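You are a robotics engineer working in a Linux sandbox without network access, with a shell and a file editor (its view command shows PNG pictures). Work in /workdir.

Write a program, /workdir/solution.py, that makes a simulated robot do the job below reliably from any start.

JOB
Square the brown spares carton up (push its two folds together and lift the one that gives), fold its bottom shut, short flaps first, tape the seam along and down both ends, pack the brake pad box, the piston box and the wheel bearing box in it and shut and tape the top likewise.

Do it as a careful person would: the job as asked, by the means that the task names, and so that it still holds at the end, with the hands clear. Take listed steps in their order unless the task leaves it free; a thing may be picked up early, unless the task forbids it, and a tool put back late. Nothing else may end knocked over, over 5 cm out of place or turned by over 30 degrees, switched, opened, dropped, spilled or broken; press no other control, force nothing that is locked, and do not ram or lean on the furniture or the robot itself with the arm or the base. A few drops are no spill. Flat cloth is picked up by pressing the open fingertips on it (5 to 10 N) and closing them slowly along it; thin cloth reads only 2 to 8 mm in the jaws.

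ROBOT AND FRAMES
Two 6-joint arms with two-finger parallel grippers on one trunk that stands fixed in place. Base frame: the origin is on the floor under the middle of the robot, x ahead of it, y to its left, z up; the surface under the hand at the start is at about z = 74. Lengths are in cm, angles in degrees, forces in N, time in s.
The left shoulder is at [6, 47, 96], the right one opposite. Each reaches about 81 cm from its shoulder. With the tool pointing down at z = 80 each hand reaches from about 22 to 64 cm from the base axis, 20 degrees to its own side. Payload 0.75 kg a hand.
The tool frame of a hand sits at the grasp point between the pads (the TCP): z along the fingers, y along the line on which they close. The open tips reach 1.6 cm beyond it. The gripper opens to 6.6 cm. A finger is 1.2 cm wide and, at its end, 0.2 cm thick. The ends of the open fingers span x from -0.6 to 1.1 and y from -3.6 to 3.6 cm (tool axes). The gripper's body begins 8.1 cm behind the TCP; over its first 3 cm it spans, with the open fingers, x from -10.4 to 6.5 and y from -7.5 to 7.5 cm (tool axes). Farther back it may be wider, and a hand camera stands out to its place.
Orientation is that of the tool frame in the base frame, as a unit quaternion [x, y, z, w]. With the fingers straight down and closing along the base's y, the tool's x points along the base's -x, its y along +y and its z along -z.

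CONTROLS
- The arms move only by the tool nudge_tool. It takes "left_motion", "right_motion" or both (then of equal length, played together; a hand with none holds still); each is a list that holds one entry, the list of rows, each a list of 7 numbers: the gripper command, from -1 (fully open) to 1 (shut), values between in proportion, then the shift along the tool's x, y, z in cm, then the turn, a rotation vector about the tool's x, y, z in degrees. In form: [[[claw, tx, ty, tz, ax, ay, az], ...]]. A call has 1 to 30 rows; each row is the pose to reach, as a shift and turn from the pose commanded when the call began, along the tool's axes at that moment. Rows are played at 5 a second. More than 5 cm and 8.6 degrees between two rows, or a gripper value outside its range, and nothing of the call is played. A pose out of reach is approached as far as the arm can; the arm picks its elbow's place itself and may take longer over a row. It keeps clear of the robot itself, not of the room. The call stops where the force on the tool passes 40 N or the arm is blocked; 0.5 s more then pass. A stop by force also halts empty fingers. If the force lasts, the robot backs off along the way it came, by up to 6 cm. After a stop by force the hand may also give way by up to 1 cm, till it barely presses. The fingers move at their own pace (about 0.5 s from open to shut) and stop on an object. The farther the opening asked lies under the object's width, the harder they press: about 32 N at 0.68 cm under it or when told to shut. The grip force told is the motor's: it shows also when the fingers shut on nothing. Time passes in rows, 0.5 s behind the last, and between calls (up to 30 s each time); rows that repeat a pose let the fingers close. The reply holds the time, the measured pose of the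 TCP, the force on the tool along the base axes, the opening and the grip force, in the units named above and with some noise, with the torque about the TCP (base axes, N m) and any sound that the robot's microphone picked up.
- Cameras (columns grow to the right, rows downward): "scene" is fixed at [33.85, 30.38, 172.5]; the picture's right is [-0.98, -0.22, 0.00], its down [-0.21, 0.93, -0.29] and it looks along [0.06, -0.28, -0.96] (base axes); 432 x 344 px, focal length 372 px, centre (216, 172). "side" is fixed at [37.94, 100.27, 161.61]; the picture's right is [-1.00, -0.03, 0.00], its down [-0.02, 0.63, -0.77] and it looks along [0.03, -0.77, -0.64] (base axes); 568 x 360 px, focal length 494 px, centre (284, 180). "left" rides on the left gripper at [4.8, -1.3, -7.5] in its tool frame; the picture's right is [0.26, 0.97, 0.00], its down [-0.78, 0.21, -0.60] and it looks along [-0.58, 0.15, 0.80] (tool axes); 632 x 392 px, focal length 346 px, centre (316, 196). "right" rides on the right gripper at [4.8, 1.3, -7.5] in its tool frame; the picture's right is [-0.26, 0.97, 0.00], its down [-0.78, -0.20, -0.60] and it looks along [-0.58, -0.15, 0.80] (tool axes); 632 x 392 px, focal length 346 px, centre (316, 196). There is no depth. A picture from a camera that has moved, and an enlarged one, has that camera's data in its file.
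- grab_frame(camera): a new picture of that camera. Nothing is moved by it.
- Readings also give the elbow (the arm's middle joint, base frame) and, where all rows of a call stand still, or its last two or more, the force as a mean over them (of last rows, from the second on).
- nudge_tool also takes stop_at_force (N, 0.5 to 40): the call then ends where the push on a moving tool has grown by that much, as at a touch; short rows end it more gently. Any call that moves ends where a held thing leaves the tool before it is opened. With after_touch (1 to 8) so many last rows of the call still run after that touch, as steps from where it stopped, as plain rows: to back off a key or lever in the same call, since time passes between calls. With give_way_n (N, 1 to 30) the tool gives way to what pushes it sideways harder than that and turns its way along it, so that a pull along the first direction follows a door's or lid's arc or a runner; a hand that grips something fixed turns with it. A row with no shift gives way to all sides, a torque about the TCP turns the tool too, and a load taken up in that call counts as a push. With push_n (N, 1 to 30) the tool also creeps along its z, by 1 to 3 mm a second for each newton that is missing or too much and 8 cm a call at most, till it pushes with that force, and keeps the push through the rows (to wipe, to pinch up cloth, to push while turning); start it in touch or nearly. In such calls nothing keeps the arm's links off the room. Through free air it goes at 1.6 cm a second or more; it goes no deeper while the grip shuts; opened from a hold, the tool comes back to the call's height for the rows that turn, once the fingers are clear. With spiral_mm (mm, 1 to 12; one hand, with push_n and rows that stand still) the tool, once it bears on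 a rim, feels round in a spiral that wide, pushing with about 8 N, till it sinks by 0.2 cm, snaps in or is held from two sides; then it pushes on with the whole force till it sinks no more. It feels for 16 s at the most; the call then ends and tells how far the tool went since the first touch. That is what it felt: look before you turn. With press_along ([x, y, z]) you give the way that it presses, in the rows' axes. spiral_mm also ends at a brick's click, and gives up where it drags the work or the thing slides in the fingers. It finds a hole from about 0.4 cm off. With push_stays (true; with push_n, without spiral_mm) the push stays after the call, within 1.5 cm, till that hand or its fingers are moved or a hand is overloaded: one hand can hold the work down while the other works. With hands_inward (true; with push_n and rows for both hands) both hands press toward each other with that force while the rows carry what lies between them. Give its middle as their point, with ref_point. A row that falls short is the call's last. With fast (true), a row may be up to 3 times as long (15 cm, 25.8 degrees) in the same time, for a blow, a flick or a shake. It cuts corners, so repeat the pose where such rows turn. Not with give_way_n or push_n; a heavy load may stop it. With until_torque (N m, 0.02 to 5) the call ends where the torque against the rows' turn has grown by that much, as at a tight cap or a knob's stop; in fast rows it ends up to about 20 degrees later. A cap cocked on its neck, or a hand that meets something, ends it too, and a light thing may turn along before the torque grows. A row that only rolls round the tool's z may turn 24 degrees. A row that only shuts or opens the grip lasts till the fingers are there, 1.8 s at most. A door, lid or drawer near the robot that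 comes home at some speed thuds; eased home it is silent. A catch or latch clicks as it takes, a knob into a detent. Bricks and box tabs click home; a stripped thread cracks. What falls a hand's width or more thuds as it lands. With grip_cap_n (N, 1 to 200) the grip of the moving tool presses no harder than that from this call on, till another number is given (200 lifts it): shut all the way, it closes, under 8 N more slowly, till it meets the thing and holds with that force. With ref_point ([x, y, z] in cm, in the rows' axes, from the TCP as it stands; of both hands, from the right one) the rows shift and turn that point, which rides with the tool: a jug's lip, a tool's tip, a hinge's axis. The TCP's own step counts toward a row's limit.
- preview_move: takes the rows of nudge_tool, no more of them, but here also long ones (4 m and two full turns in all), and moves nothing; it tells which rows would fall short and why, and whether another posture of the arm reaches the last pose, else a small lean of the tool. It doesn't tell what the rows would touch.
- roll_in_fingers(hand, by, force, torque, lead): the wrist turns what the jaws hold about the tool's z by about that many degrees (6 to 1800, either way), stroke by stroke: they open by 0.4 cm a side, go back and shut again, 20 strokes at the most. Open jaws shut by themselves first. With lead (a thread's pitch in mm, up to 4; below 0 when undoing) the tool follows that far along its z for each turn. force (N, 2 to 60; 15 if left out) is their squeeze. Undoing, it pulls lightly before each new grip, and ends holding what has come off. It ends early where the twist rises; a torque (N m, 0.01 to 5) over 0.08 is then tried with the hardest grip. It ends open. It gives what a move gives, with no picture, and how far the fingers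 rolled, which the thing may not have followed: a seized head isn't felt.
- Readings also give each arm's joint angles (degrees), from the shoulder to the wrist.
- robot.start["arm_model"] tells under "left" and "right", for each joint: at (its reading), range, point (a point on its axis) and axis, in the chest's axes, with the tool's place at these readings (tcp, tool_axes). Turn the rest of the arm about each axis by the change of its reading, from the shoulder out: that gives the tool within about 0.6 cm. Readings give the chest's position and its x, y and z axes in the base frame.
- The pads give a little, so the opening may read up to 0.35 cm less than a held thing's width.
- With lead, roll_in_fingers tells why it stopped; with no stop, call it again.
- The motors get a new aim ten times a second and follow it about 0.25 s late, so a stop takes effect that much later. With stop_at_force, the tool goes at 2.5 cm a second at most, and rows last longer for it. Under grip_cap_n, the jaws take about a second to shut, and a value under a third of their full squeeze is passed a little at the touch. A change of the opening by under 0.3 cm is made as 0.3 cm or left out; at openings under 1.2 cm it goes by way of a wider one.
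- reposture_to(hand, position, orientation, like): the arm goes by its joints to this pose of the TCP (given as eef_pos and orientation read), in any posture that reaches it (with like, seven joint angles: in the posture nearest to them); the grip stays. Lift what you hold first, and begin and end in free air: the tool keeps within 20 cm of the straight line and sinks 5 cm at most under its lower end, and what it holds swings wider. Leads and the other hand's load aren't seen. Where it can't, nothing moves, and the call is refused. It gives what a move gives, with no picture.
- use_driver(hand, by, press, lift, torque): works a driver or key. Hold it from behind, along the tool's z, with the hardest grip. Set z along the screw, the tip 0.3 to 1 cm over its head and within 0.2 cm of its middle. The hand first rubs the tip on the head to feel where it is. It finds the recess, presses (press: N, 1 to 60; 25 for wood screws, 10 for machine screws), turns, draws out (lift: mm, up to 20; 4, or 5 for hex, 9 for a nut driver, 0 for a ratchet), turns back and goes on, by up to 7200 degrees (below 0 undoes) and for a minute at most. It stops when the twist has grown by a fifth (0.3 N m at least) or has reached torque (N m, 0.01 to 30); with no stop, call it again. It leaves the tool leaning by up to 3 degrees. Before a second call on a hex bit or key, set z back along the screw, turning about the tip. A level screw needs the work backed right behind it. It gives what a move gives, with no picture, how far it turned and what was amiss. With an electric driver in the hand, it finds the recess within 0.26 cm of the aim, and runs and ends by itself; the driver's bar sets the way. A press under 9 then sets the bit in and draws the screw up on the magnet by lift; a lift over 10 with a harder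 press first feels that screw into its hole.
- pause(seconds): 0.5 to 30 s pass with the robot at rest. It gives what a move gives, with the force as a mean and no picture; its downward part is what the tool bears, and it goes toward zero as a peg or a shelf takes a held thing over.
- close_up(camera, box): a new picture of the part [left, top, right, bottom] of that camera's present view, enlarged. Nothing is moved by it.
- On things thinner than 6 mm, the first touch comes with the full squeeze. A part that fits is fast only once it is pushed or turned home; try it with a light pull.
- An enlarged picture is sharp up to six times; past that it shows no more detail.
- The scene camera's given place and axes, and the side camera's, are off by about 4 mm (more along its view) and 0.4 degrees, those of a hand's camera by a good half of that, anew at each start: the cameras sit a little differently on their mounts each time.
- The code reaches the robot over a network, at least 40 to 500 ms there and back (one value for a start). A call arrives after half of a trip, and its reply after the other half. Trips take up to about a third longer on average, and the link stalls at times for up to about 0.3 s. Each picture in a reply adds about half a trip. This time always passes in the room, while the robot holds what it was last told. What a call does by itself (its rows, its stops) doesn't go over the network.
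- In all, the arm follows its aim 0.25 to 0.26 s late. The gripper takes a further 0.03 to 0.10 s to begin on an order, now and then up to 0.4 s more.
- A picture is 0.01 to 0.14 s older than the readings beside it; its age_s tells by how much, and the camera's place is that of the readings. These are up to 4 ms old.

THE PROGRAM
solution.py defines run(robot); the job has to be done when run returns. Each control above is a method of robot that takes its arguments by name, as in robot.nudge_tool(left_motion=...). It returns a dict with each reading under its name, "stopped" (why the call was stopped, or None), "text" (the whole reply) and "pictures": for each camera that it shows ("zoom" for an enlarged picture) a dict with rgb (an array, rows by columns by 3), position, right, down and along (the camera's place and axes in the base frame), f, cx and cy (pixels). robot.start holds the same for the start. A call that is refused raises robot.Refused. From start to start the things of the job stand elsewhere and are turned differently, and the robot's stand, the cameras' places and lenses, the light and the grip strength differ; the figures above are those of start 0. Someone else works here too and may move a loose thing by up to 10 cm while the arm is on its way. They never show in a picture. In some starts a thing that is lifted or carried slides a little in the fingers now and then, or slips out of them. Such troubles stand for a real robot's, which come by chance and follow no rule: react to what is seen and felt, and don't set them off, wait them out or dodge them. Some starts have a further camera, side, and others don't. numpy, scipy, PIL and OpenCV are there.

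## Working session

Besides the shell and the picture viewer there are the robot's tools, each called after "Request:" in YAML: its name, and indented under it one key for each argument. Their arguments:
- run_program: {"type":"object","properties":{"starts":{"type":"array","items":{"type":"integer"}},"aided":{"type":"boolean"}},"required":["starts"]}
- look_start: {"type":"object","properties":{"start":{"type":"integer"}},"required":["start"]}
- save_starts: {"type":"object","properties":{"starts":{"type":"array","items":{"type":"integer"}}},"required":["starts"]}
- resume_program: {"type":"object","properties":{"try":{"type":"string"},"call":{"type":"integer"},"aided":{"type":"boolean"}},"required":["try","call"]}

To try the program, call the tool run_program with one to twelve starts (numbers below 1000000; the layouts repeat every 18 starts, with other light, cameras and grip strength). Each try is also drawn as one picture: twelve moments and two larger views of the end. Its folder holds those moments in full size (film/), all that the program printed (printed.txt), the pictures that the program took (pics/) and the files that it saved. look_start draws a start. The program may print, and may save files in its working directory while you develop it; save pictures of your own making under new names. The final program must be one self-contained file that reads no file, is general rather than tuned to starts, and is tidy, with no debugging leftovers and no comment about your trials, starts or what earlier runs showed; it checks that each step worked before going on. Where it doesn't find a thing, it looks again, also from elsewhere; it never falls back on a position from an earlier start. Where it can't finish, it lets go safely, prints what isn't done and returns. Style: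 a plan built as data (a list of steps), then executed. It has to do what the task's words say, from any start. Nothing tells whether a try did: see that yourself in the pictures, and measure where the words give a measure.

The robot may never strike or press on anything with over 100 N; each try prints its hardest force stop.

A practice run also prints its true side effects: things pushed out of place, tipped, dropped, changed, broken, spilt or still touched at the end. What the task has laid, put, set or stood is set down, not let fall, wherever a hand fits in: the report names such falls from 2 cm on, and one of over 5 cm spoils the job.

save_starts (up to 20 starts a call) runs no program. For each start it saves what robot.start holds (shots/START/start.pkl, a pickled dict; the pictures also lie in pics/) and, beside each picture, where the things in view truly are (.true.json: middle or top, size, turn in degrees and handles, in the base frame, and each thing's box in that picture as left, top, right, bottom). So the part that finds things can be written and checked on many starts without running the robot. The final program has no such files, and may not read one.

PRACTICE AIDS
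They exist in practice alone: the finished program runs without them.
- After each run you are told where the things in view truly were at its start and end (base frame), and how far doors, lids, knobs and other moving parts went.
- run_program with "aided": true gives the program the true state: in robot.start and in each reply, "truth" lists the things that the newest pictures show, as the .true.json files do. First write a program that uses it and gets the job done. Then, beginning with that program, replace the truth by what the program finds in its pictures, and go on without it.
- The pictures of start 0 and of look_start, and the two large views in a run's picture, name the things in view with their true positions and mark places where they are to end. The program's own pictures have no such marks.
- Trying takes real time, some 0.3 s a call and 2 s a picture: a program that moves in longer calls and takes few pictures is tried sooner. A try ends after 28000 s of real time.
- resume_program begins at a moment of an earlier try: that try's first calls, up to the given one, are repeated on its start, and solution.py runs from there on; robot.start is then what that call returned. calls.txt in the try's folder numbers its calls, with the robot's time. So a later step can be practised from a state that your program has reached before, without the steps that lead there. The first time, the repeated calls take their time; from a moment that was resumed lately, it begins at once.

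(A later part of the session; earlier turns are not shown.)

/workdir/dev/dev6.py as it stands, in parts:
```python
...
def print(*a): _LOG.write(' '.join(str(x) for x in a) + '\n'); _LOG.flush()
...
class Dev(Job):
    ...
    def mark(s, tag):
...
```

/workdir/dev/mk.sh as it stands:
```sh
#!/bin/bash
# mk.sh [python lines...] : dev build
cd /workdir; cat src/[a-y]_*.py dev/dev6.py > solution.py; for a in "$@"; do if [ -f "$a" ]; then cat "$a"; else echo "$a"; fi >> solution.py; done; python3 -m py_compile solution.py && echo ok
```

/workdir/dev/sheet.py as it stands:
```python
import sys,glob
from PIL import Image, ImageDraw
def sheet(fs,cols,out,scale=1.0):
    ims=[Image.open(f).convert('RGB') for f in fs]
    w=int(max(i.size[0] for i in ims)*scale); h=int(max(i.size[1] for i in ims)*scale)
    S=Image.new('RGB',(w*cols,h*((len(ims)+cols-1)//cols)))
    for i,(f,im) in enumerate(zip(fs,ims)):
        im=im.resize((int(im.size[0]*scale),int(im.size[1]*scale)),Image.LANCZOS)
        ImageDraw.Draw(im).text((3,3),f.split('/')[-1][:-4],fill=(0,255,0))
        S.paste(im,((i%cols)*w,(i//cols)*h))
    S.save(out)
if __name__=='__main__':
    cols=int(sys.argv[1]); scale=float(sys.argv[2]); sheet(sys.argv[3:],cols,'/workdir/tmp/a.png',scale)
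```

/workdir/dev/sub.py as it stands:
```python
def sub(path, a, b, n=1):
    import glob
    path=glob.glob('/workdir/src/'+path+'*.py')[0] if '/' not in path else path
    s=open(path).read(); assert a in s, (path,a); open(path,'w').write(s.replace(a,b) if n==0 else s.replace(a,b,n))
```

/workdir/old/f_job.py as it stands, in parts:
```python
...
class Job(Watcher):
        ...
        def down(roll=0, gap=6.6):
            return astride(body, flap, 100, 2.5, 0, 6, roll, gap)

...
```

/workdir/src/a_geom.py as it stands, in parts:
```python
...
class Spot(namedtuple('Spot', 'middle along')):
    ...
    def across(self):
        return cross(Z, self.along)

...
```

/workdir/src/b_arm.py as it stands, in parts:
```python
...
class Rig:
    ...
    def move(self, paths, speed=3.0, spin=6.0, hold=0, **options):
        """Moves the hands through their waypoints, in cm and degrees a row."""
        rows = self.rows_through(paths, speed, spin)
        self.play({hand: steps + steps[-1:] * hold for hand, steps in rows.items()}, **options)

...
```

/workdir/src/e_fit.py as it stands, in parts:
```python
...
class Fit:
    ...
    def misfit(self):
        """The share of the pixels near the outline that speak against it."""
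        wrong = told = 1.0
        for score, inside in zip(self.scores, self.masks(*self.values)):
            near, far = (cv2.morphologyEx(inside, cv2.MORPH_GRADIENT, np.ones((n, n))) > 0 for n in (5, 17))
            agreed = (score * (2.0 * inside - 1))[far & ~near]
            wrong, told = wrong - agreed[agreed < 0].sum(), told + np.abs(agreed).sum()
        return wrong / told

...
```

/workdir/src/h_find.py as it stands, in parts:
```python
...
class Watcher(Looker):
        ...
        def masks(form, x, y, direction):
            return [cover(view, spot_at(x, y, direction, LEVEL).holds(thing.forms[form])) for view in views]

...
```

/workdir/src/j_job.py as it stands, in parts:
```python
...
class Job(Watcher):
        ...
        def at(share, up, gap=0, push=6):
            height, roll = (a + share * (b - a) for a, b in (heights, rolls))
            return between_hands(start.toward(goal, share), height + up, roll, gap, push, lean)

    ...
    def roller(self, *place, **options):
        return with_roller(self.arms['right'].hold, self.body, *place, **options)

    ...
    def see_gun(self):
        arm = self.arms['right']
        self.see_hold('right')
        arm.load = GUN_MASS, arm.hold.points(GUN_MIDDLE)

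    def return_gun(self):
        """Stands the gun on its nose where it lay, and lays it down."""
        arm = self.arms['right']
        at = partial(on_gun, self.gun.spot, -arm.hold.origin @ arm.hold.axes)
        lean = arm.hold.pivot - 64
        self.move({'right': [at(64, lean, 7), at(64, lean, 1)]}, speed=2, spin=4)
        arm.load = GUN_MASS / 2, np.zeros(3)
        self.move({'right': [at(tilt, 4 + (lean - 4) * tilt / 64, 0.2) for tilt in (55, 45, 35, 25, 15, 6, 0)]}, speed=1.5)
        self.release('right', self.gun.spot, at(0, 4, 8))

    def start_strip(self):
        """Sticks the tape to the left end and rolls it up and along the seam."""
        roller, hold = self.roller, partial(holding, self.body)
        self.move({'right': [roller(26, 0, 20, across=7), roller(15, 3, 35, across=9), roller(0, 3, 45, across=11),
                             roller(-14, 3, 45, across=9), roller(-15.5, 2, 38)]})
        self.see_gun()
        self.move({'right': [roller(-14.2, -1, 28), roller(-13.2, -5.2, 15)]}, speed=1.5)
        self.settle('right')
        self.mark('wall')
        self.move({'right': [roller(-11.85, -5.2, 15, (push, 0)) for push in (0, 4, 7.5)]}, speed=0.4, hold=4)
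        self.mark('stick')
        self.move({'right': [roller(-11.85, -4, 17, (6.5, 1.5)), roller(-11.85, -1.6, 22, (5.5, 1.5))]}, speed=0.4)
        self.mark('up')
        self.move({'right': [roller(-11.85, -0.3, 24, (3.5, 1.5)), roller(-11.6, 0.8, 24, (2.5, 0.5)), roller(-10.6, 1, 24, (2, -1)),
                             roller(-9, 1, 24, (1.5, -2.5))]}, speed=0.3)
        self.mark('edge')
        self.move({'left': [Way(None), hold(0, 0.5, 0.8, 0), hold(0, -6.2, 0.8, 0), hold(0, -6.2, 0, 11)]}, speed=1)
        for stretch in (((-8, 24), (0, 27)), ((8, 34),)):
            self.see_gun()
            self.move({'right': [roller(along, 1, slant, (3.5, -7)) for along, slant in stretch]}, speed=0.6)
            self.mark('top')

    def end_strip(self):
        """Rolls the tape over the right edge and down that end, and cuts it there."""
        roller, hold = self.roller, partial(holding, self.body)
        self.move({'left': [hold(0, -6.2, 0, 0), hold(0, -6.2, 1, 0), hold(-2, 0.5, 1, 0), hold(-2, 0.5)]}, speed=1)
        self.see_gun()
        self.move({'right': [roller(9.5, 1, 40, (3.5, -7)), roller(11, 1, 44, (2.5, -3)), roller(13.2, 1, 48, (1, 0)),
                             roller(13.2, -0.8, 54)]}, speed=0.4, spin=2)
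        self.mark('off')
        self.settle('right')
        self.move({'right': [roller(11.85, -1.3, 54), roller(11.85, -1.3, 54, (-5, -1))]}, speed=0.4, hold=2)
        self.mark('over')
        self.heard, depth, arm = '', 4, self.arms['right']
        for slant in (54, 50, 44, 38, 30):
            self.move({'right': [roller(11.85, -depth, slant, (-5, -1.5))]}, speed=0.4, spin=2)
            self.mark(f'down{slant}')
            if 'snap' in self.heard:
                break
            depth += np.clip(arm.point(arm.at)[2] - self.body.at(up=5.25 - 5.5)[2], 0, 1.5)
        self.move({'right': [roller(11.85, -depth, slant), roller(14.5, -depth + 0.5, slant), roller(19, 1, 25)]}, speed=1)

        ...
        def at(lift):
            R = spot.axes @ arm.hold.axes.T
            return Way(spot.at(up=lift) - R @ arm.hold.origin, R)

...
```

View /workdir/tmp/a.png

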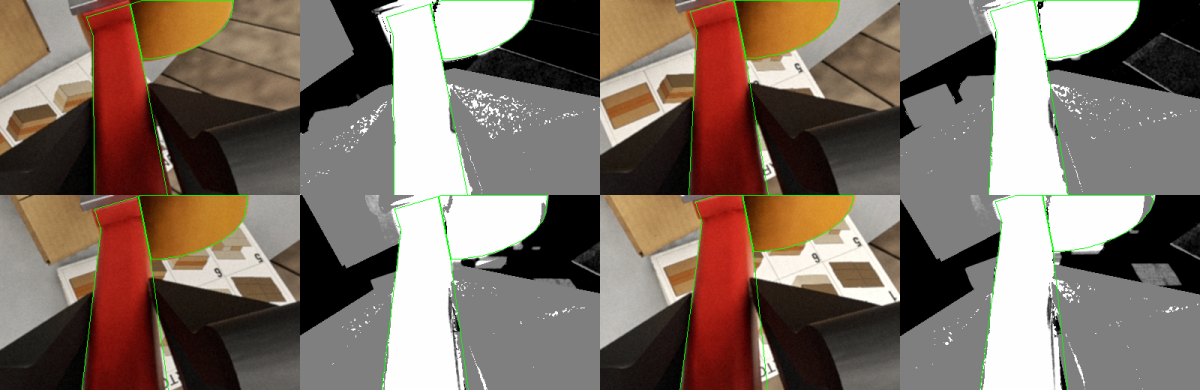

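```bash
cd /workdir && python3 - <<'E'
exec(open('dev/sub.py').read())
sub('j_',"""        for stretch in (((-8, 24), (0, 27)), ((8, 34),)):
            self.see_gun()
            self.move({'right': [roller(along, 1, slant, (3.5, -7)) for along, slant in stretch]}, speed=0.6)
            self.mark('top')
""","""        self.move({'right': [roller(along, 1, slant, (3.5, -7)) for along, slant in ((-8, 24), (0, 27), (8, 34))]}, speed=0.6)
        self.mark('top')
""")
sub('j_',"hold(-2, 0.5)]}, speed=1)\n        self.see_gun()\n","hold(-2, 0.5)]}, speed=1)\n")
sub('j_',"at = partial(on_gun, self.gun.spot, -arm.hold.origin @ arm.hold.axes)","at = partial(on_gun, self.gun.spot._replace(middle=self.gun.spot.at(1.5)), -arm.hold.origin @ arm.hold.axes)")
sub('j_','"""Stands the gun on its nose where it lay, and lays it down."""','"""Stands the gun on its nose and lays it down; it creeps back as it sinks, to where it lay."""')
sub('e_',"""        for score, inside in zip(self.scores, self.masks(*self.values)):
""","""        for score, mask in zip(self.scores, self.masks(*self.values)):
            inside = cv2.morphologyEx(mask, cv2.MORPH_CLOSE, np.ones((5, 5)))
""")
E
cat > dev/sum.py <<'E'
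import sys,glob,re,os
runs=sorted(glob.glob('/workdir/runs/*'),key=lambda r:int(os.path.basename(r).split('_')[0]))
sel=[r for r in runs if any(os.path.basename(r).startswith(a) for a in sys.argv[1:])] if len(sys.argv[1])>2 else runs[-int(sys.argv[1]):]
for r in sel:
    if not os.path.exists(r+'/log.txt'): print(os.path.basename(r),open(r+'/printed.txt').read()[-600:]); continue
    L=open(r+'/log.txt').read().split('\n'); o=[]; step=''; across=[]; mis=0; conf=0
    for i,l in enumerate(L):
        if l.startswith('=='): step=l.split(']')[0][3:]+']'
        if l.startswith('Trouble'): o.append(f'   {step} {l.split(": ",1)[1][:70]} <- {L[i-1].strip()[:95]}')
        if l.startswith(('GAVE','CRASH','TROUBLE')): o.append('   '+(l if l[0]=='G' else '\n'.join(L[i:])[-500:]))
        if 'STOPPED' in l or re.search('thud|crack|heard=[^rs]',l): o.append(l[:120])
        m=re.search(r'(stick|top|over) roller\((\S+) (\S+) (\S+)\)',l)
        if m: across.append(m[3])
        m=re.search(r' ok .* mis (\S+)',l)
        if m: mis=max(mis,float(m[1]))
        m=re.search(r'confirm .{6} (\d+)/(\d+)',l)
        if m and not L[i+1].startswith('Trouble'): conf=max(conf,int(m[1])/(0.05*int(m[2])+100))
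    print(os.path.basename(r),step,L[-2],'| across',' '.join(across),f'| mis {mis} conf {conf:.2f}'); 
    if o: print('\n'.join(o))
E
dev/mk.sh
```

```text
ok
```

Request:
run_program:
  starts: [1,2,3,4]
  aided: true

```text
start 1: the program ran to its end; ended at 667 s after 308 calls; force stops 0; side effects: none; picture: runs/091_start1/film.png
truly, at the start (base frame, cm): brown spares carton middle [44.7, -5.0, 74.2], turned -83.0 degrees; brake pad box middle [33.9, 24.3, 75.5], turned 130.0 degrees; brown spares carton inside top [40.3, -5.5, 81.8], turned -83.0 degrees; piston box middle [46.4, 15.0, 76.6], turned -125.0 degrees; wheel bearing box middle [60.1, 16.8, 75.4], turned -154.0 degrees; brown spares carton front bottom flap middle [35.9, -6.1, 74.2], turned to 0.0 degrees (shut 90.0, open 0.0); brown spares carton left bottom flap middle [35.9, -3.0, 74.8], turned to 0.0 degrees (shut 90.0, open 0.0); brown spares carton back bottom flap middle [37.8, -20.9, 75.1], turned to 0.0 degrees (shut 90.0, open 0.0); brown spares carton right bottom flap middle [38.5, -23.9, 74.4], turned to -0.0 degrees (shut 90.0, open 0.0); brown spares carton left wall middle [44.3, -2.0, 74.8], turned to 2.0 degrees (shut 90.0, open 0.0); brown spares carton back wall middle [46.6, -19.8, 75.1], turned to 178.0 degrees (shut 90.0, open 0.0); brown spares carton right wall middle [47.0, -22.8, 74.4], turned to 2.0 degrees (shut 90.0, open 0.0); brown spares carton left top flap middle [52.8, -0.9, 74.8], turned to 0.0 degrees (shut 90.0, open 0.0); brown spares carton front top flap middle [53.5, -3.8, 74.2], turned to 0.0 degrees (shut 90.0, open 0.0); brown spares carton back top flap middle [55.4, -18.7, 75.1], turned to 0.0 degrees (shut 90.0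, open 0.0); brown spares carton right top flap middle [55.4, -21.8, 74.4], turned to -0.0 degrees (shut 90.0, open 0.0)
truly, at the end (base frame, cm): brown spares carton middle [32.1, -21.8, 86.6], turned -113.0 degrees; brake pad box middle [38.0, 31.5, 75.5], turned -179.0 degrees; piston box middle [51.8, 23.7, 76.6], turned 179.0 degrees; wheel bearing box middle [60.1, 16.8, 75.4], turned -154.0 degrees; brown spares carton left bottom flap middle [41.2, -18.0, 95.1], turned to -1.2 degrees (shut 90.0, open 0.0); brown spares carton front bottom flap middle [32.2, -21.8, 95.5], turned to 1.4 degrees (shut 90.0, open 0.0); brown spares carton left wall middle [41.1, -18.0, 86.6], turned to 60.6 degrees (shut 90.0, open 0.0); brown spares carton back bottom flap middle [42.3, -34.1, 95.4], turned to -12.5 degrees (shut 90.0, open 0.0); brown spares carton left top flap middle [41.1, -18.0, 78.2], turned to 0.2 degrees (shut 90.0, open 0.0); brown spares carton back wall middle [41.6, -33.8, 86.6], turned to 119.4 degrees (shut 90.0, open 0.0); brown spares carton right bottom flap middle [33.5, -36.8, 94.9], turned to 18.6 degrees (shut 90.0, open 0.0); brown spares carton front top flap middle [32.3, -21.8, 77.8], turned to 2.7 degrees (shut 90.0, open 0.0); leaflet middle [72.5, -11.4, 87.3], turned -94.0 degrees; brown spares carton right wall middle [32.6, -37.6, 86.6], turned to 60.6 degrees (shut 90.0, open 0.0); brown spares carton back top flap middle [41.8, -33.9, 77.8], turned to -3.6 degrees (shut 90.0, open 0.0); brown spares carton right top flap middle [32.5, -37.6, 78.2], turned to -1.4 degrees (shut 90.0, open 0.0)
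truly, parts that move: brown spares carton front bottom flap turns from 90 (shut) to 0 (open) degrees: 0 at the start, -17.6 to 1.4 on the way, 1.4 at the end; brown spares carton left bottom flap turns from 90 (shut) to 0 (open) degrees: 0 at the start, -1.2 to 1.5 on the way, -1.2 at the end; brown spares carton back bottom flap turns from 90 (shut) to 0 (open) degrees: 0 at the start, -22.4 to 0.1 on the way, -12.5 at the end; brown spares carton right bottom flap turns from 90 (shut) to 0 (open) degrees: -0 at the start, -0 to 34.8 on the way, 18.6 at the end; brown spares carton left wall turns from 90 (shut) to 0 (open) degrees: 2 at the start, 2 to 134.9 on the way, 60.6 at the end; brown spares carton back wall turns from 90 (shut) to 0 (open) degrees: 178 at the start, 45.1 to 178 on the way, 119.4 at the end; brown spares carton right wall turns from 90 (shut) to 0 (open) degrees: 2 at the start, 2 to 134.9 on the way, 60.6 at the end; brown spares carton left top flap turns from 90 (shut) to 0 (open) degrees: 0 at the start, 0 to 0.5 on the way, 0.2 at the end
reached step 4 of 13

start 2: the program ran to its end; ended at 299 s after 133 calls; force stops 0; side effects: none; picture: runs/091_start2/film.png
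truly, at the start (base frame, cm): brake pad box middle [51.9, 9.3, 75.5], turned -140.0 degrees; brown spares carton inside top [28.6, -6.9, 81.8], turned -85.0 degrees; piston box middle [36.2, 22.0, 76.6], turned -92.0 degrees; wheel bearing box middle [57.3, 26.5, 75.4], turned -11.0 degrees; brown spares carton left wall middle [32.8, -3.6, 74.8], turned to 2.0 degrees (shut 90.0, open 0.0); brown spares carton back wall middle [34.4, -21.5, 75.1], turned to 178.0 degrees (shut 90.0, open 0.0); brown spares carton left bottom flap middle [24.4, -4.3, 74.8], turned to 0.0 degrees (shut 90.0, open 0.0); brown spares carton front bottom flap middle [24.2, -7.3, 74.2], turned to 0.0 degrees (shut 90.0, open 0.0); brown spares carton left top flap middle [41.3, -2.8, 74.8], turned to 0.0 degrees (shut 90.0, open 0.0); brown spares carton front top flap middle [41.9, -5.8, 74.2], turned to 0.0 degrees (shut 90.0, open 0.0); brown spares carton back bottom flap middle [25.6, -22.3, 75.1], turned to 0.0 degrees (shut 90.0, open 0.0); brown spares carton back top flap middle [43.3, -20.7, 75.1], turned to 0.0 degrees (shut 90.0, open 0.0); brown spares carton right wall middle [34.7, -24.5, 74.4], turned to 2.0 degrees (shut 90.0, open 0.0); brown spares carton right bottom flap middle [26.2, -25.2, 74.4], turned to -0.0 degrees (shut 90.0, open 0.0)
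truly, at the end (base frame, cm): brake pad box middle [51.9, 9.3, 75.5], turned -140.0 degrees; brown spares carton inside top [28.6, -6.9, 81.8], turned -85.0 degrees; piston box middle [29.3, 19.9, 76.6], turned 89.0 degrees; wheel bearing box middle [57.3, 26.5, 75.4], turned -11.0 degrees; brown spares carton back bottom flap middle [25.6, -22.3, 75.1], turned to 0.0 degrees (shut 90.0, open 0.0); brown spares carton right bottom flap middle [26.2, -25.2, 74.4], turned to -0.0 degrees (shut 90.0, open 0.0); brown spares carton back wall middle [34.4, -21.5, 75.1], turned to 178.0 degrees (shut 90.0, open 0.0); brown spares carton right wall middle [34.7, -24.5, 74.4], turned to 2.0 degrees (shut 90.0, open 0.0); brown spares carton back top flap middle [43.3, -20.7, 75.1], turned to 0.0 degrees (shut 90.0, open 0.0); brown spares carton front bottom flap middle [24.2, -7.3, 74.2], turned to 0.0 degrees (shut 90.0, open 0.0); brown spares carton left bottom flap middle [24.4, -4.3, 74.8], turned to 0.0 degrees (shut 90.0, open 0.0); brown spares carton left top flap middle [41.3, -2.8, 74.8], turned to 0.0 degrees (shut 90.0, open 0.0); brown spares carton left wall middle [32.8, -3.6, 74.8], turned to 2.0 degrees (shut 90.0, open 0.0); brown spares carton front top flap middle [41.9, -5.8, 74.2], turned to 0.0 degrees (shut 90.0, open 0.0); red tape gun middle [44.4, -48.5, 76.9], turned 0.0 degrees
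truly, parts that move: brown spares carton left wall turns from 90 (shut) to 0 (open) degrees: 2 at the start, 2 to 2 on the way, 2 at the end; brown spares carton back wall turns from 90 (shut) to 0 (open) degrees: 178 at the start, 178 to 178 on the way, 178 at the end; brown spares carton left bottom flap turns from 90 (shut) to 0 (open) degrees: 0 at the start, 0 to 0 on the way, 0 at the end; brown spares carton front bottom flap turns from 90 (shut) to 0 (open) degrees: 0 at the start, 0 to 0 on the way, 0 at the end; brown spares carton left top flap turns from 90 (shut) to 0 (open) degrees: 0 at the start, 0 to 0 on the way, 0 at the end; brown spares carton front top flap turns from 90 (shut) to 0 (open) degrees: 0 at the start, 0 to 0 on the way, 0 at the end; brown spares carton back bottom flap turns from 90 (shut) to 0 (open) degrees: 0 at the start, 0 to 0 on the way, 0 at the end; brown spares carton back top flap turns from 90 (shut) to 0 (open) degrees: 0 at the start, 0 to 0 on the way, 0 at the end
reached step 2 of 13

start 3: the program ran to its end; ended at 273 s after 145 calls; force stops 0; side effects: none; picture: runs/091_start3/film.png
truly, at the start (base frame, cm): brown spares carton middle [39.0, -11.1, 74.2], turned -85.0 degrees; brake pad box middle [31.1, 6.3, 75.5], turned -100.0 degrees; brown spares carton inside top [34.6, -11.5, 81.8], turned -85.0 degrees; piston box middle [51.5, 17.2, 76.6], turned 5.0 degrees; wheel bearing box middle [51.8, 4.7, 75.4], turned -7.0 degrees; brown spares carton back bottom flap middle [31.5, -26.8, 75.1], turned to 0.0 degrees (shut 90.0, open 0.0); brown spares carton front bottom flap middle [30.2, -11.9, 74.2], turned to 0.0 degrees (shut 90.0, open 0.0); brown spares carton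 left bottom flap middle [30.3, -8.8, 74.8], turned to 0.0 degrees (shut 90.0, open 0.0); brown spares carton back wall middle [40.4, -26.0, 75.1], turned to 178.0 degrees (shut 90.0, open 0.0); brown spares carton left wall middle [38.8, -8.1, 74.8], turned to 2.0 degrees (shut 90.0, open 0.0); brown spares carton right bottom flap middle [32.2, -29.8, 74.4], turned to -0.0 degrees (shut 90.0, open 0.0); brown spares carton right wall middle [40.7, -29.0, 74.4], turned to 2.0 degrees (shut 90.0, open 0.0); brown spares carton left top flap middle [47.2, -7.3, 74.8], turned to 0.0 degrees (shut 90.0, open 0.0); brown spares carton back top flap middle [49.2, -25.2, 75.1], turned to 0.0 degrees (shut 90.0, open 0.0); brown spares carton front top flap middle [47.9, -10.3, 74.2], turned to 0.0 degrees (shut 90.0, open 0.0); brown spares carton right top flap middle [49.1, -28.2, 74.4], turned to -0.0 degrees (shut 90.0, open 0.0)
truly, at the end (base frame, cm): brown spares carton middle [46.8, 1.7, 74.2], turned -93.0 degrees; brake pad box middle [32.9, 31.6, 75.5], turned -120.0 degrees; brown spares carton inside top [42.3, 1.9, 81.8], turned -93.0 degrees; piston box middle [51.5, 17.2, 76.6], turned 5.0 degrees; wheel bearing box middle [63.2, 19.7, 75.4], turned -31.0 degrees; brown spares carton back bottom flap middle [37.2, -12.2, 78.9], turned to -0.0 degrees (shut 90.0, open 0.0); brown spares carton back wall middle [46.0, -12.7, 78.9], turned to 163.1 degrees (shut 90.0, open 0.0); brown spares carton left bottom flap middle [38.4, 5.5, 76.7], turned to 0.1 degrees (shut 90.0, open 0.0); brown spares carton right bottom flap middle [37.4, -15.6, 76.4], turned to 0.8 degrees (shut 90.0, open 0.0); brown spares carton left wall middle [46.9, 5.0, 76.7], turned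 to 16.9 degrees (shut 90.0, open 0.0); brown spares carton right wall middle [45.9, -16.1, 76.4], turned to 16.9 degrees (shut 90.0, open 0.0); brown spares carton back top flap middle [54.9, -13.1, 79.0], turned to -0.6 degrees (shut 90.0, open 0.0); brown spares carton front bottom flap middle [37.9, 2.1, 74.2], turned to 0.9 degrees (shut 90.0, open 0.0); brown spares carton right top flap middle [54.4, -16.4, 76.4], turned to 1.0 degrees (shut 90.0, open 0.0); brown spares carton left top flap middle [55.4, 4.6, 76.7], turned to 0.4 degrees (shut 90.0, open 0.0); brown spares carton front top flap middle [55.6, 1.2, 74.2], turned to 0.5 degrees (shut 90.0, open 0.0)
truly, parts that move: brown spares carton back bottom flap turns from 90 (shut) to 0 (open) degrees: 0 at the start, 0 to 0 on the way, -0 at the end; brown spares carton front bottom flap turns from 90 (shut) to 0 (open) degrees: 0 at the start, 0 to 0.9 on the way, 0.9 at the end; brown spares carton left bottom flap turns from 90 (shut) to 0 (open) degrees: 0 at the start, 0 to 0.1 on the way, 0.1 at the end; brown spares carton back wall turns from 90 (shut) to 0 (open) degrees: 178 at the start, 163.1 to 178 on the way, 163.1 at the end; brown spares carton left wall turns from 90 (shut) to 0 (open) degrees: 2 at the start, 2 to 16.9 on the way, 16.9 at the end; brown spares carton right bottom flap turns from 90 (shut) to 0 (open) degrees: -0 at the start, -0 to 0.8 on the way, 0.8 at the end; brown spares carton right wall turns from 90 (shut) to 0 (open) degrees: 2 at the start, 2 to 16.9 on the way, 16.9 at the end; brown spares carton left top flap turns from 90 (shut) to 0 (open) degrees: 0 at the start, 0 to 0.4 on the way, 0.4 at the end
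reached step 2 of 13

start 4: the program ran to its end; ended at 665 s after 313 calls; force stops 0; side effects: none; picture: runs/091_start4/film.png
truly, at the start (base frame, cm): brown spares carton middle [40.5, -6.9, 74.2], turned -85.0 degrees; brake pad box middle [35.1, 12.4, 75.5], turned 23.0 degrees; brown spares carton inside top [36.0, -7.3, 81.8], turned -85.0 degrees; piston box middle [50.8, 12.8, 76.6], turned 3.0 degrees; wheel bearing box middle [61.9, 7.5, 75.4], turned 135.0 degrees; brown spares carton left bottom flap middle [31.7, -4.6, 74.8], turned to 0.0 degrees (shut 90.0, open 0.0); brown spares carton left wall middle [40.2, -3.9, 74.8], turned to 2.0 degrees (shut 90.0, open 0.0); brown spares carton front bottom flap middle [31.6, -7.6, 74.2], turned to 0.0 degrees (shut 90.0, open 0.0); brown spares carton left top flap middle [48.7, -3.2, 74.8], turned to 0.0 degrees (shut 90.0, open 0.0); brown spares carton back bottom flap middle [32.9, -22.6, 75.1], turned to 0.0 degrees (shut 90.0, open 0.0); brown spares carton front top flap middle [49.3, -6.1, 74.2], turned to 0.0 degrees (shut 90.0, open 0.0); brown spares carton back wall middle [41.7, -21.8, 75.1], turned to 178.0 degrees (shut 90.0, open 0.0); brown spares carton right bottom flap middle [33.5, -25.5, 74.4], turned to -0.0 degrees (shut 90.0, open 0.0); brown spares carton right wall middle [42.0, -24.9, 74.4], turned to 2.0 degrees (shut 90.0, open 0.0); brown spares carton back top flap middle [50.6, -21.1, 75.1], turned to 0.0 degrees (shut 90.0, open 0.0); brown spares carton right top flap middle [50.4, -24.1, 74.4], turned to -0.0 degrees (shut 90.0, open 0.0)
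truly, at the end (base frame, cm): brown spares carton middle [23.9, -10.5, 86.6], turned -123.0 degrees; brake pad box middle [35.6, 32.5, 75.5], turned 0.0 degrees; brown spares carton inside top [30.3, -14.8, 91.1], turned -123.0 degrees; piston box middle [52.1, 16.8, 76.6], turned -5.0 degrees; wheel bearing box middle [61.9, 7.5, 75.4], turned 135.0 degrees; brown spares carton right bottom flap middle [26.5, -20.9, 91.3], turned to 90.1 degrees (shut 90.0, open 0.0); brown spares carton right wall middle [24.2, -24.0, 86.6], turned to 87.4 degrees (shut 90.0, open 0.0); brown spares carton back bottom flap middle [36.7, -19.7, 95.5], turned to -5.9 degrees (shut 90.0, open 0.0); brown spares carton left bottom flap middle [33.8, -9.2, 91.4], turned to 88.8 degrees (shut 90.0, open 0.0); brown spares carton left wall middle [36.0, -6.1, 86.6], turned to 87.4 degrees (shut 90.0, open 0.0); brown spares carton front bottom flap middle [26.4, -12.2, 94.0], turned to 53.1 degrees (shut 90.0, open 0.0); brown spares carton back wall middle [36.3, -19.5, 86.6], turned to 92.6 degrees (shut 90.0, open 0.0); brown spares carton right top flap middle [24.3, -23.9, 78.2], turned to 1.0 degrees (shut 90.0, open 0.0); brown spares carton left top flap middle [36.0, -6.1, 78.2], turned to 0.4 degrees (shut 90.0, open 0.0); brown spares carton back top flap middle [36.2, -19.5, 77.8], turned to 1.9 degrees (shut 90.0, open 0.0); brown spares carton front top flap middle [23.9, -10.5, 77.8], turned to -0.2 degrees (shut 90.0, open 0.0)
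truly, parts that move: brown spares carton left bottom flap turns from 90 (shut) to 0 (open) degrees: 0 at the start, 0 to 100.7 on the way, 88.8 at the end; brown spares carton left wall turns from 90 (shut) to 0 (open) degrees: 2 at the start, 2 to 133.8 on the way, 87.4 at the end; brown spares carton front bottom flap turns from 90 (shut) to 0 (open) degrees: 0 at the start, -1.5 to 90.6 on the way, 53.1 at the end; brown spares carton left top flap turns from 90 (shut) to 0 (open) degrees: 0 at the start, 0 to 0.4 on the way, 0.4 at the end; brown spares carton back bottom flap turns from 90 (shut) to 0 (open) degrees: 0 at the start, -28.4 to 60.4 on the way, -5.9 at the end; brown spares carton front top flap turns from 90 (shut) to 0 (open) degrees: 0 at the start, -0.4 to 3.2 on the way, -0.2 at the end; brown spares carton back wall turns from 90 (shut) to 0 (open) degrees: 178 at the start, 46.2 to 178 on the way, 92.6 at the end; brown spares carton right bottom flap turns from 90 (shut) to 0 (open) degrees: -0 at the start, -0 to 142 on the way, 90.1 at the end
reached step 5 of 13
```

```bash
cd /workdir; python3 dev/sum.py 4
```

```text
091_start3 2 [123.7] real 268 clock 273.0 | across  | mis 0.034 conf 0.02
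   2 [123.7] the fingertips have left the folds <- [228] v30 confirm carton 1352/50645 err(0.67 -0.03 0.08)
   2 [123.7] the left arm has no room at [48. 15. 77.] <- [255] v32 ok carton 22 (47.0 -5.4 -92.9) err(0.55 0.14 0.10) mis 0.015 firm 1284 next 12 -2155 
   2 [123.7] the left arm has no room at [48. 15. 77.] <- [263] v34 ok carton 22 (47.0 -5.3 -92.6) err(0.60 0.18 0.43) mis 0.009 firm 1615 next 12 -2247 
   2 [123.7] the left arm has no room at [48. 15. 77.] <- [270] v36 ok carton 22 (47.0 -5.3 -92.6) err(0.61 0.18 0.41) mis 0.011 firm 1627 next 12 -2023 
   GAVE UP
091_start4 5 [431.2] real 794 clock 665.3 | across -0.7 4.5 2.6 | mis 0.038 conf 0.34
   2 [121.9] the fingertips have left the folds <- [207] v30 confirm carton 535/53295 err(0.04 -0.46 -1.28)
   5 [431.2] the carton could not be made out from its ends <- [642] v62 NO carton shut (29.7 -15.7 -123.3) err(-0.40 -0.73 -0.28) mis 0.127 firm 515 next fol
   5 [431.2] the carton could not be made out from its ends <- [649] v64 NO carton shut (29.7 -15.8 -123.5) err(-0.36 -0.76 -0.52) mis 0.127 firm 574 next fol
   5 [431.2] the carton could not be made out from its ends <- [656] v66 NO carton shut (29.8 -15.8 -123.6) err(-0.34 -0.75 -0.58) mis 0.129 firm 558 next fol
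   5 [431.2] the carton could not be made out from its ends <- [662] v68 NO carton shut (29.7 -15.8 -123.6) err(-0.38 -0.78 -0.62) mis 0.133 firm 576 next fol
   GAVE UP
091_start1 4 [413.3] real 705 clock 666.9 | across  | mis 0.054 conf 0.11
   2 [117.7] the fingers have not closed on the brake pad box <- [124] v20 confirm brake  0/22483 err(0.14 0.25 -0.93)
   2 [117.7] the fingertips have left the folds <- [266] v35 confirm carton 1682/52348 err(0.37 0.32 0.56)
   >> 292.1 ['heard=thud']
   >> 451.8 ['stopped in row 23 (left hand)=the arm was blocked (hand on something outside); the commanded pose is now t
   4 [413.3] a move ended early: stopped in row 23 (left hand): the arm was blocked <- >> 451.8 ['stopped in row 23 (left hand)=the arm was blocked (hand on something outside); the c
   >> 453.7 ['stopped in row 2 (right hand)=the held thing left the tool; the commanded pose is now the measured one', '
   >> 470.9 ['stopped in row 13 (right hand)=the arm was blocked; the commanded pose is now the measured one', 'STOPPED 
   4 [413.3] a move ended early: stopped in row 13 (right hand): the arm was blocke <- >> 470.9 ['stopped in row 13 (right hand)=the arm was blocked; the commanded pose is now the me
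   4 [413.3] the carton was not found <- [555] v62 NO carton open (37.4 -28.3 -117.3) err(0.52 -0.49 -4.27) mis 0.336 firm 734 next shor
   4 [413.3] the carton was not found <- [653] v76 NO carton open (37.4 -28.1 -117.0) err(0.57 -0.30 -4.03) mis 0.344 firm 951 next shor
   GAVE UP
091_start2 2 [146.0] real 301 clock 299.2 | across  | mis 0.016 conf 0.02
   2 [146.0] there is no place to set the brake pad box aside <- [188] v27 ok piston  (30.0 20.3 -90.3) err(0.68 0.36 0.67) mis 0.000 firm 87
   2 [146.0] there is no place to set the brake pad box aside <- [222] v30 ok brake   (52.6 9.7 41.3) err(0.66 0.38 1.34) mis 0.000 firm 37
   2 [146.0] there is no place to set the brake pad box aside <- [256] v33 ok brake   (52.5 9.7 40.1) err(0.62 0.39 0.07) mis 0.000 firm 119
   2 [146.0] there is no place to set the brake pad box aside <- [290] v36 ok brake   (52.6 9.7 40.6) err(0.69 0.38 0.61) mis 0.000 firm 110
   GAVE UP
```

```bash
cd /workdir
sed -n '/== 2/,$p' runs/091_start3/log.txt | cut -c1-150 | head -16; ls runs/091_start3/film | head -20; sed -n '1,400p' runs/091_start3/calls.txt | awk '$2>226 && $2<250' | cut -c1-200
```

```text
== 2 [123.7] square the carton up
  [135] v20 confirm brake  1/21551 err(0.72 -0.05 0.06)
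  [148] v21 hold brake  (-0.3 0.0 -0.8 0.3) mis 0.000 w 4.9 err(-0.6 -0.5 0.3)
  [162] v22 ok brake   (33.7 31.6 59.8) err(0.76 0.05 -0.16) mis 0.000 firm 100
  [170] v23 confirm wheel  0/18458 err(0.86 0.06 0.61)
  [183] v24 hold wheel  (-0.1 -0.1 -0.5 -2.1) mis 0.081 w 4.58 err(-0.7 0.7 0.3)
  [193] v25 ok wheel   (64.1 19.7 -31.2) err(0.91 -0.03 -0.17) mis 0.000 firm 107
  [198] v26 confirm carton 110/98051 err(0.86 -0.03 0.87)
  [214] v28 ok carton 2 (42.2 -10.7 -90.9) err(0.67 -0.03 0.08) mis 0.009 firm 1807 next 12 -2684 W(2) b(0 0 0 0) t(0 0 0 0)
  [228] v30 confirm carton 1352/50645 err(0.67 -0.03 0.08)
Trouble at "square the carton up": the fingertips have left the folds
  [255] v32 ok carton 22 (47.0 -5.4 -92.9) err(0.55 0.14 0.10) mis 0.015 firm 1284 next 12 -2155 W(17) b(0 1 1 -0) t(0 1 0 -1)
Trouble at "square the carton up": the left arm has no room at [48. 15. 77.]
  [263] v34 ok carton 22 (47.0 -5.3 -92.6) err(0.60 0.18 0.43) mis 0.009 firm 1615 next 12 -2247 W(17) b(0 1 1 -0) t(0 1 0 -1)
Trouble at "square the carton up": the left arm has no room at [48. 15. 77.]
  [270] v36 ok carton 22 (47.0 -5.3 -92.6) err(0.61 0.18 0.41) mis 0.011 firm 1627 next 12 -2023 W(17) b(0 1 1 -0) t(0 1 0 -1)
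00_0s.png
01_16s.png
02_35s.png
03_54s.png
04_73s.png
05_99s.png
06_115s.png
07_142s.png
08_170s.png
09_205s.png
10_244s.png
11_273s.png
112 226.5 s nudge_tool
113 227.5 s nudge_tool
114 227.8 s grab_frame
115 228.2 s grab_frame
116 230.0 s nudge_tool
117 231.6 s nudge_tool
118 232.8 s nudge_tool
119 233.9 s nudge_tool
120 235.1 s nudge_tool
121 237.7 s nudge_tool
122 241.2 s nudge_tool
123 242.4 s nudge_tool
124 244.2 s nudge_tool
125 247.6 s nudge_tool
126 248.6 s nudge_tool
127 248.8 s grab_frame
```

```bash
cd /workdir && python3 dev/sheet.py 4 0.5 runs/091_start3/v0{29,30,31,32}*.jpg runs/091_start4/v0{29,30,31,32}*.jpg runs/091_start1/v0{34,35,36,37}*.jpg
```

```text
(no output)
```

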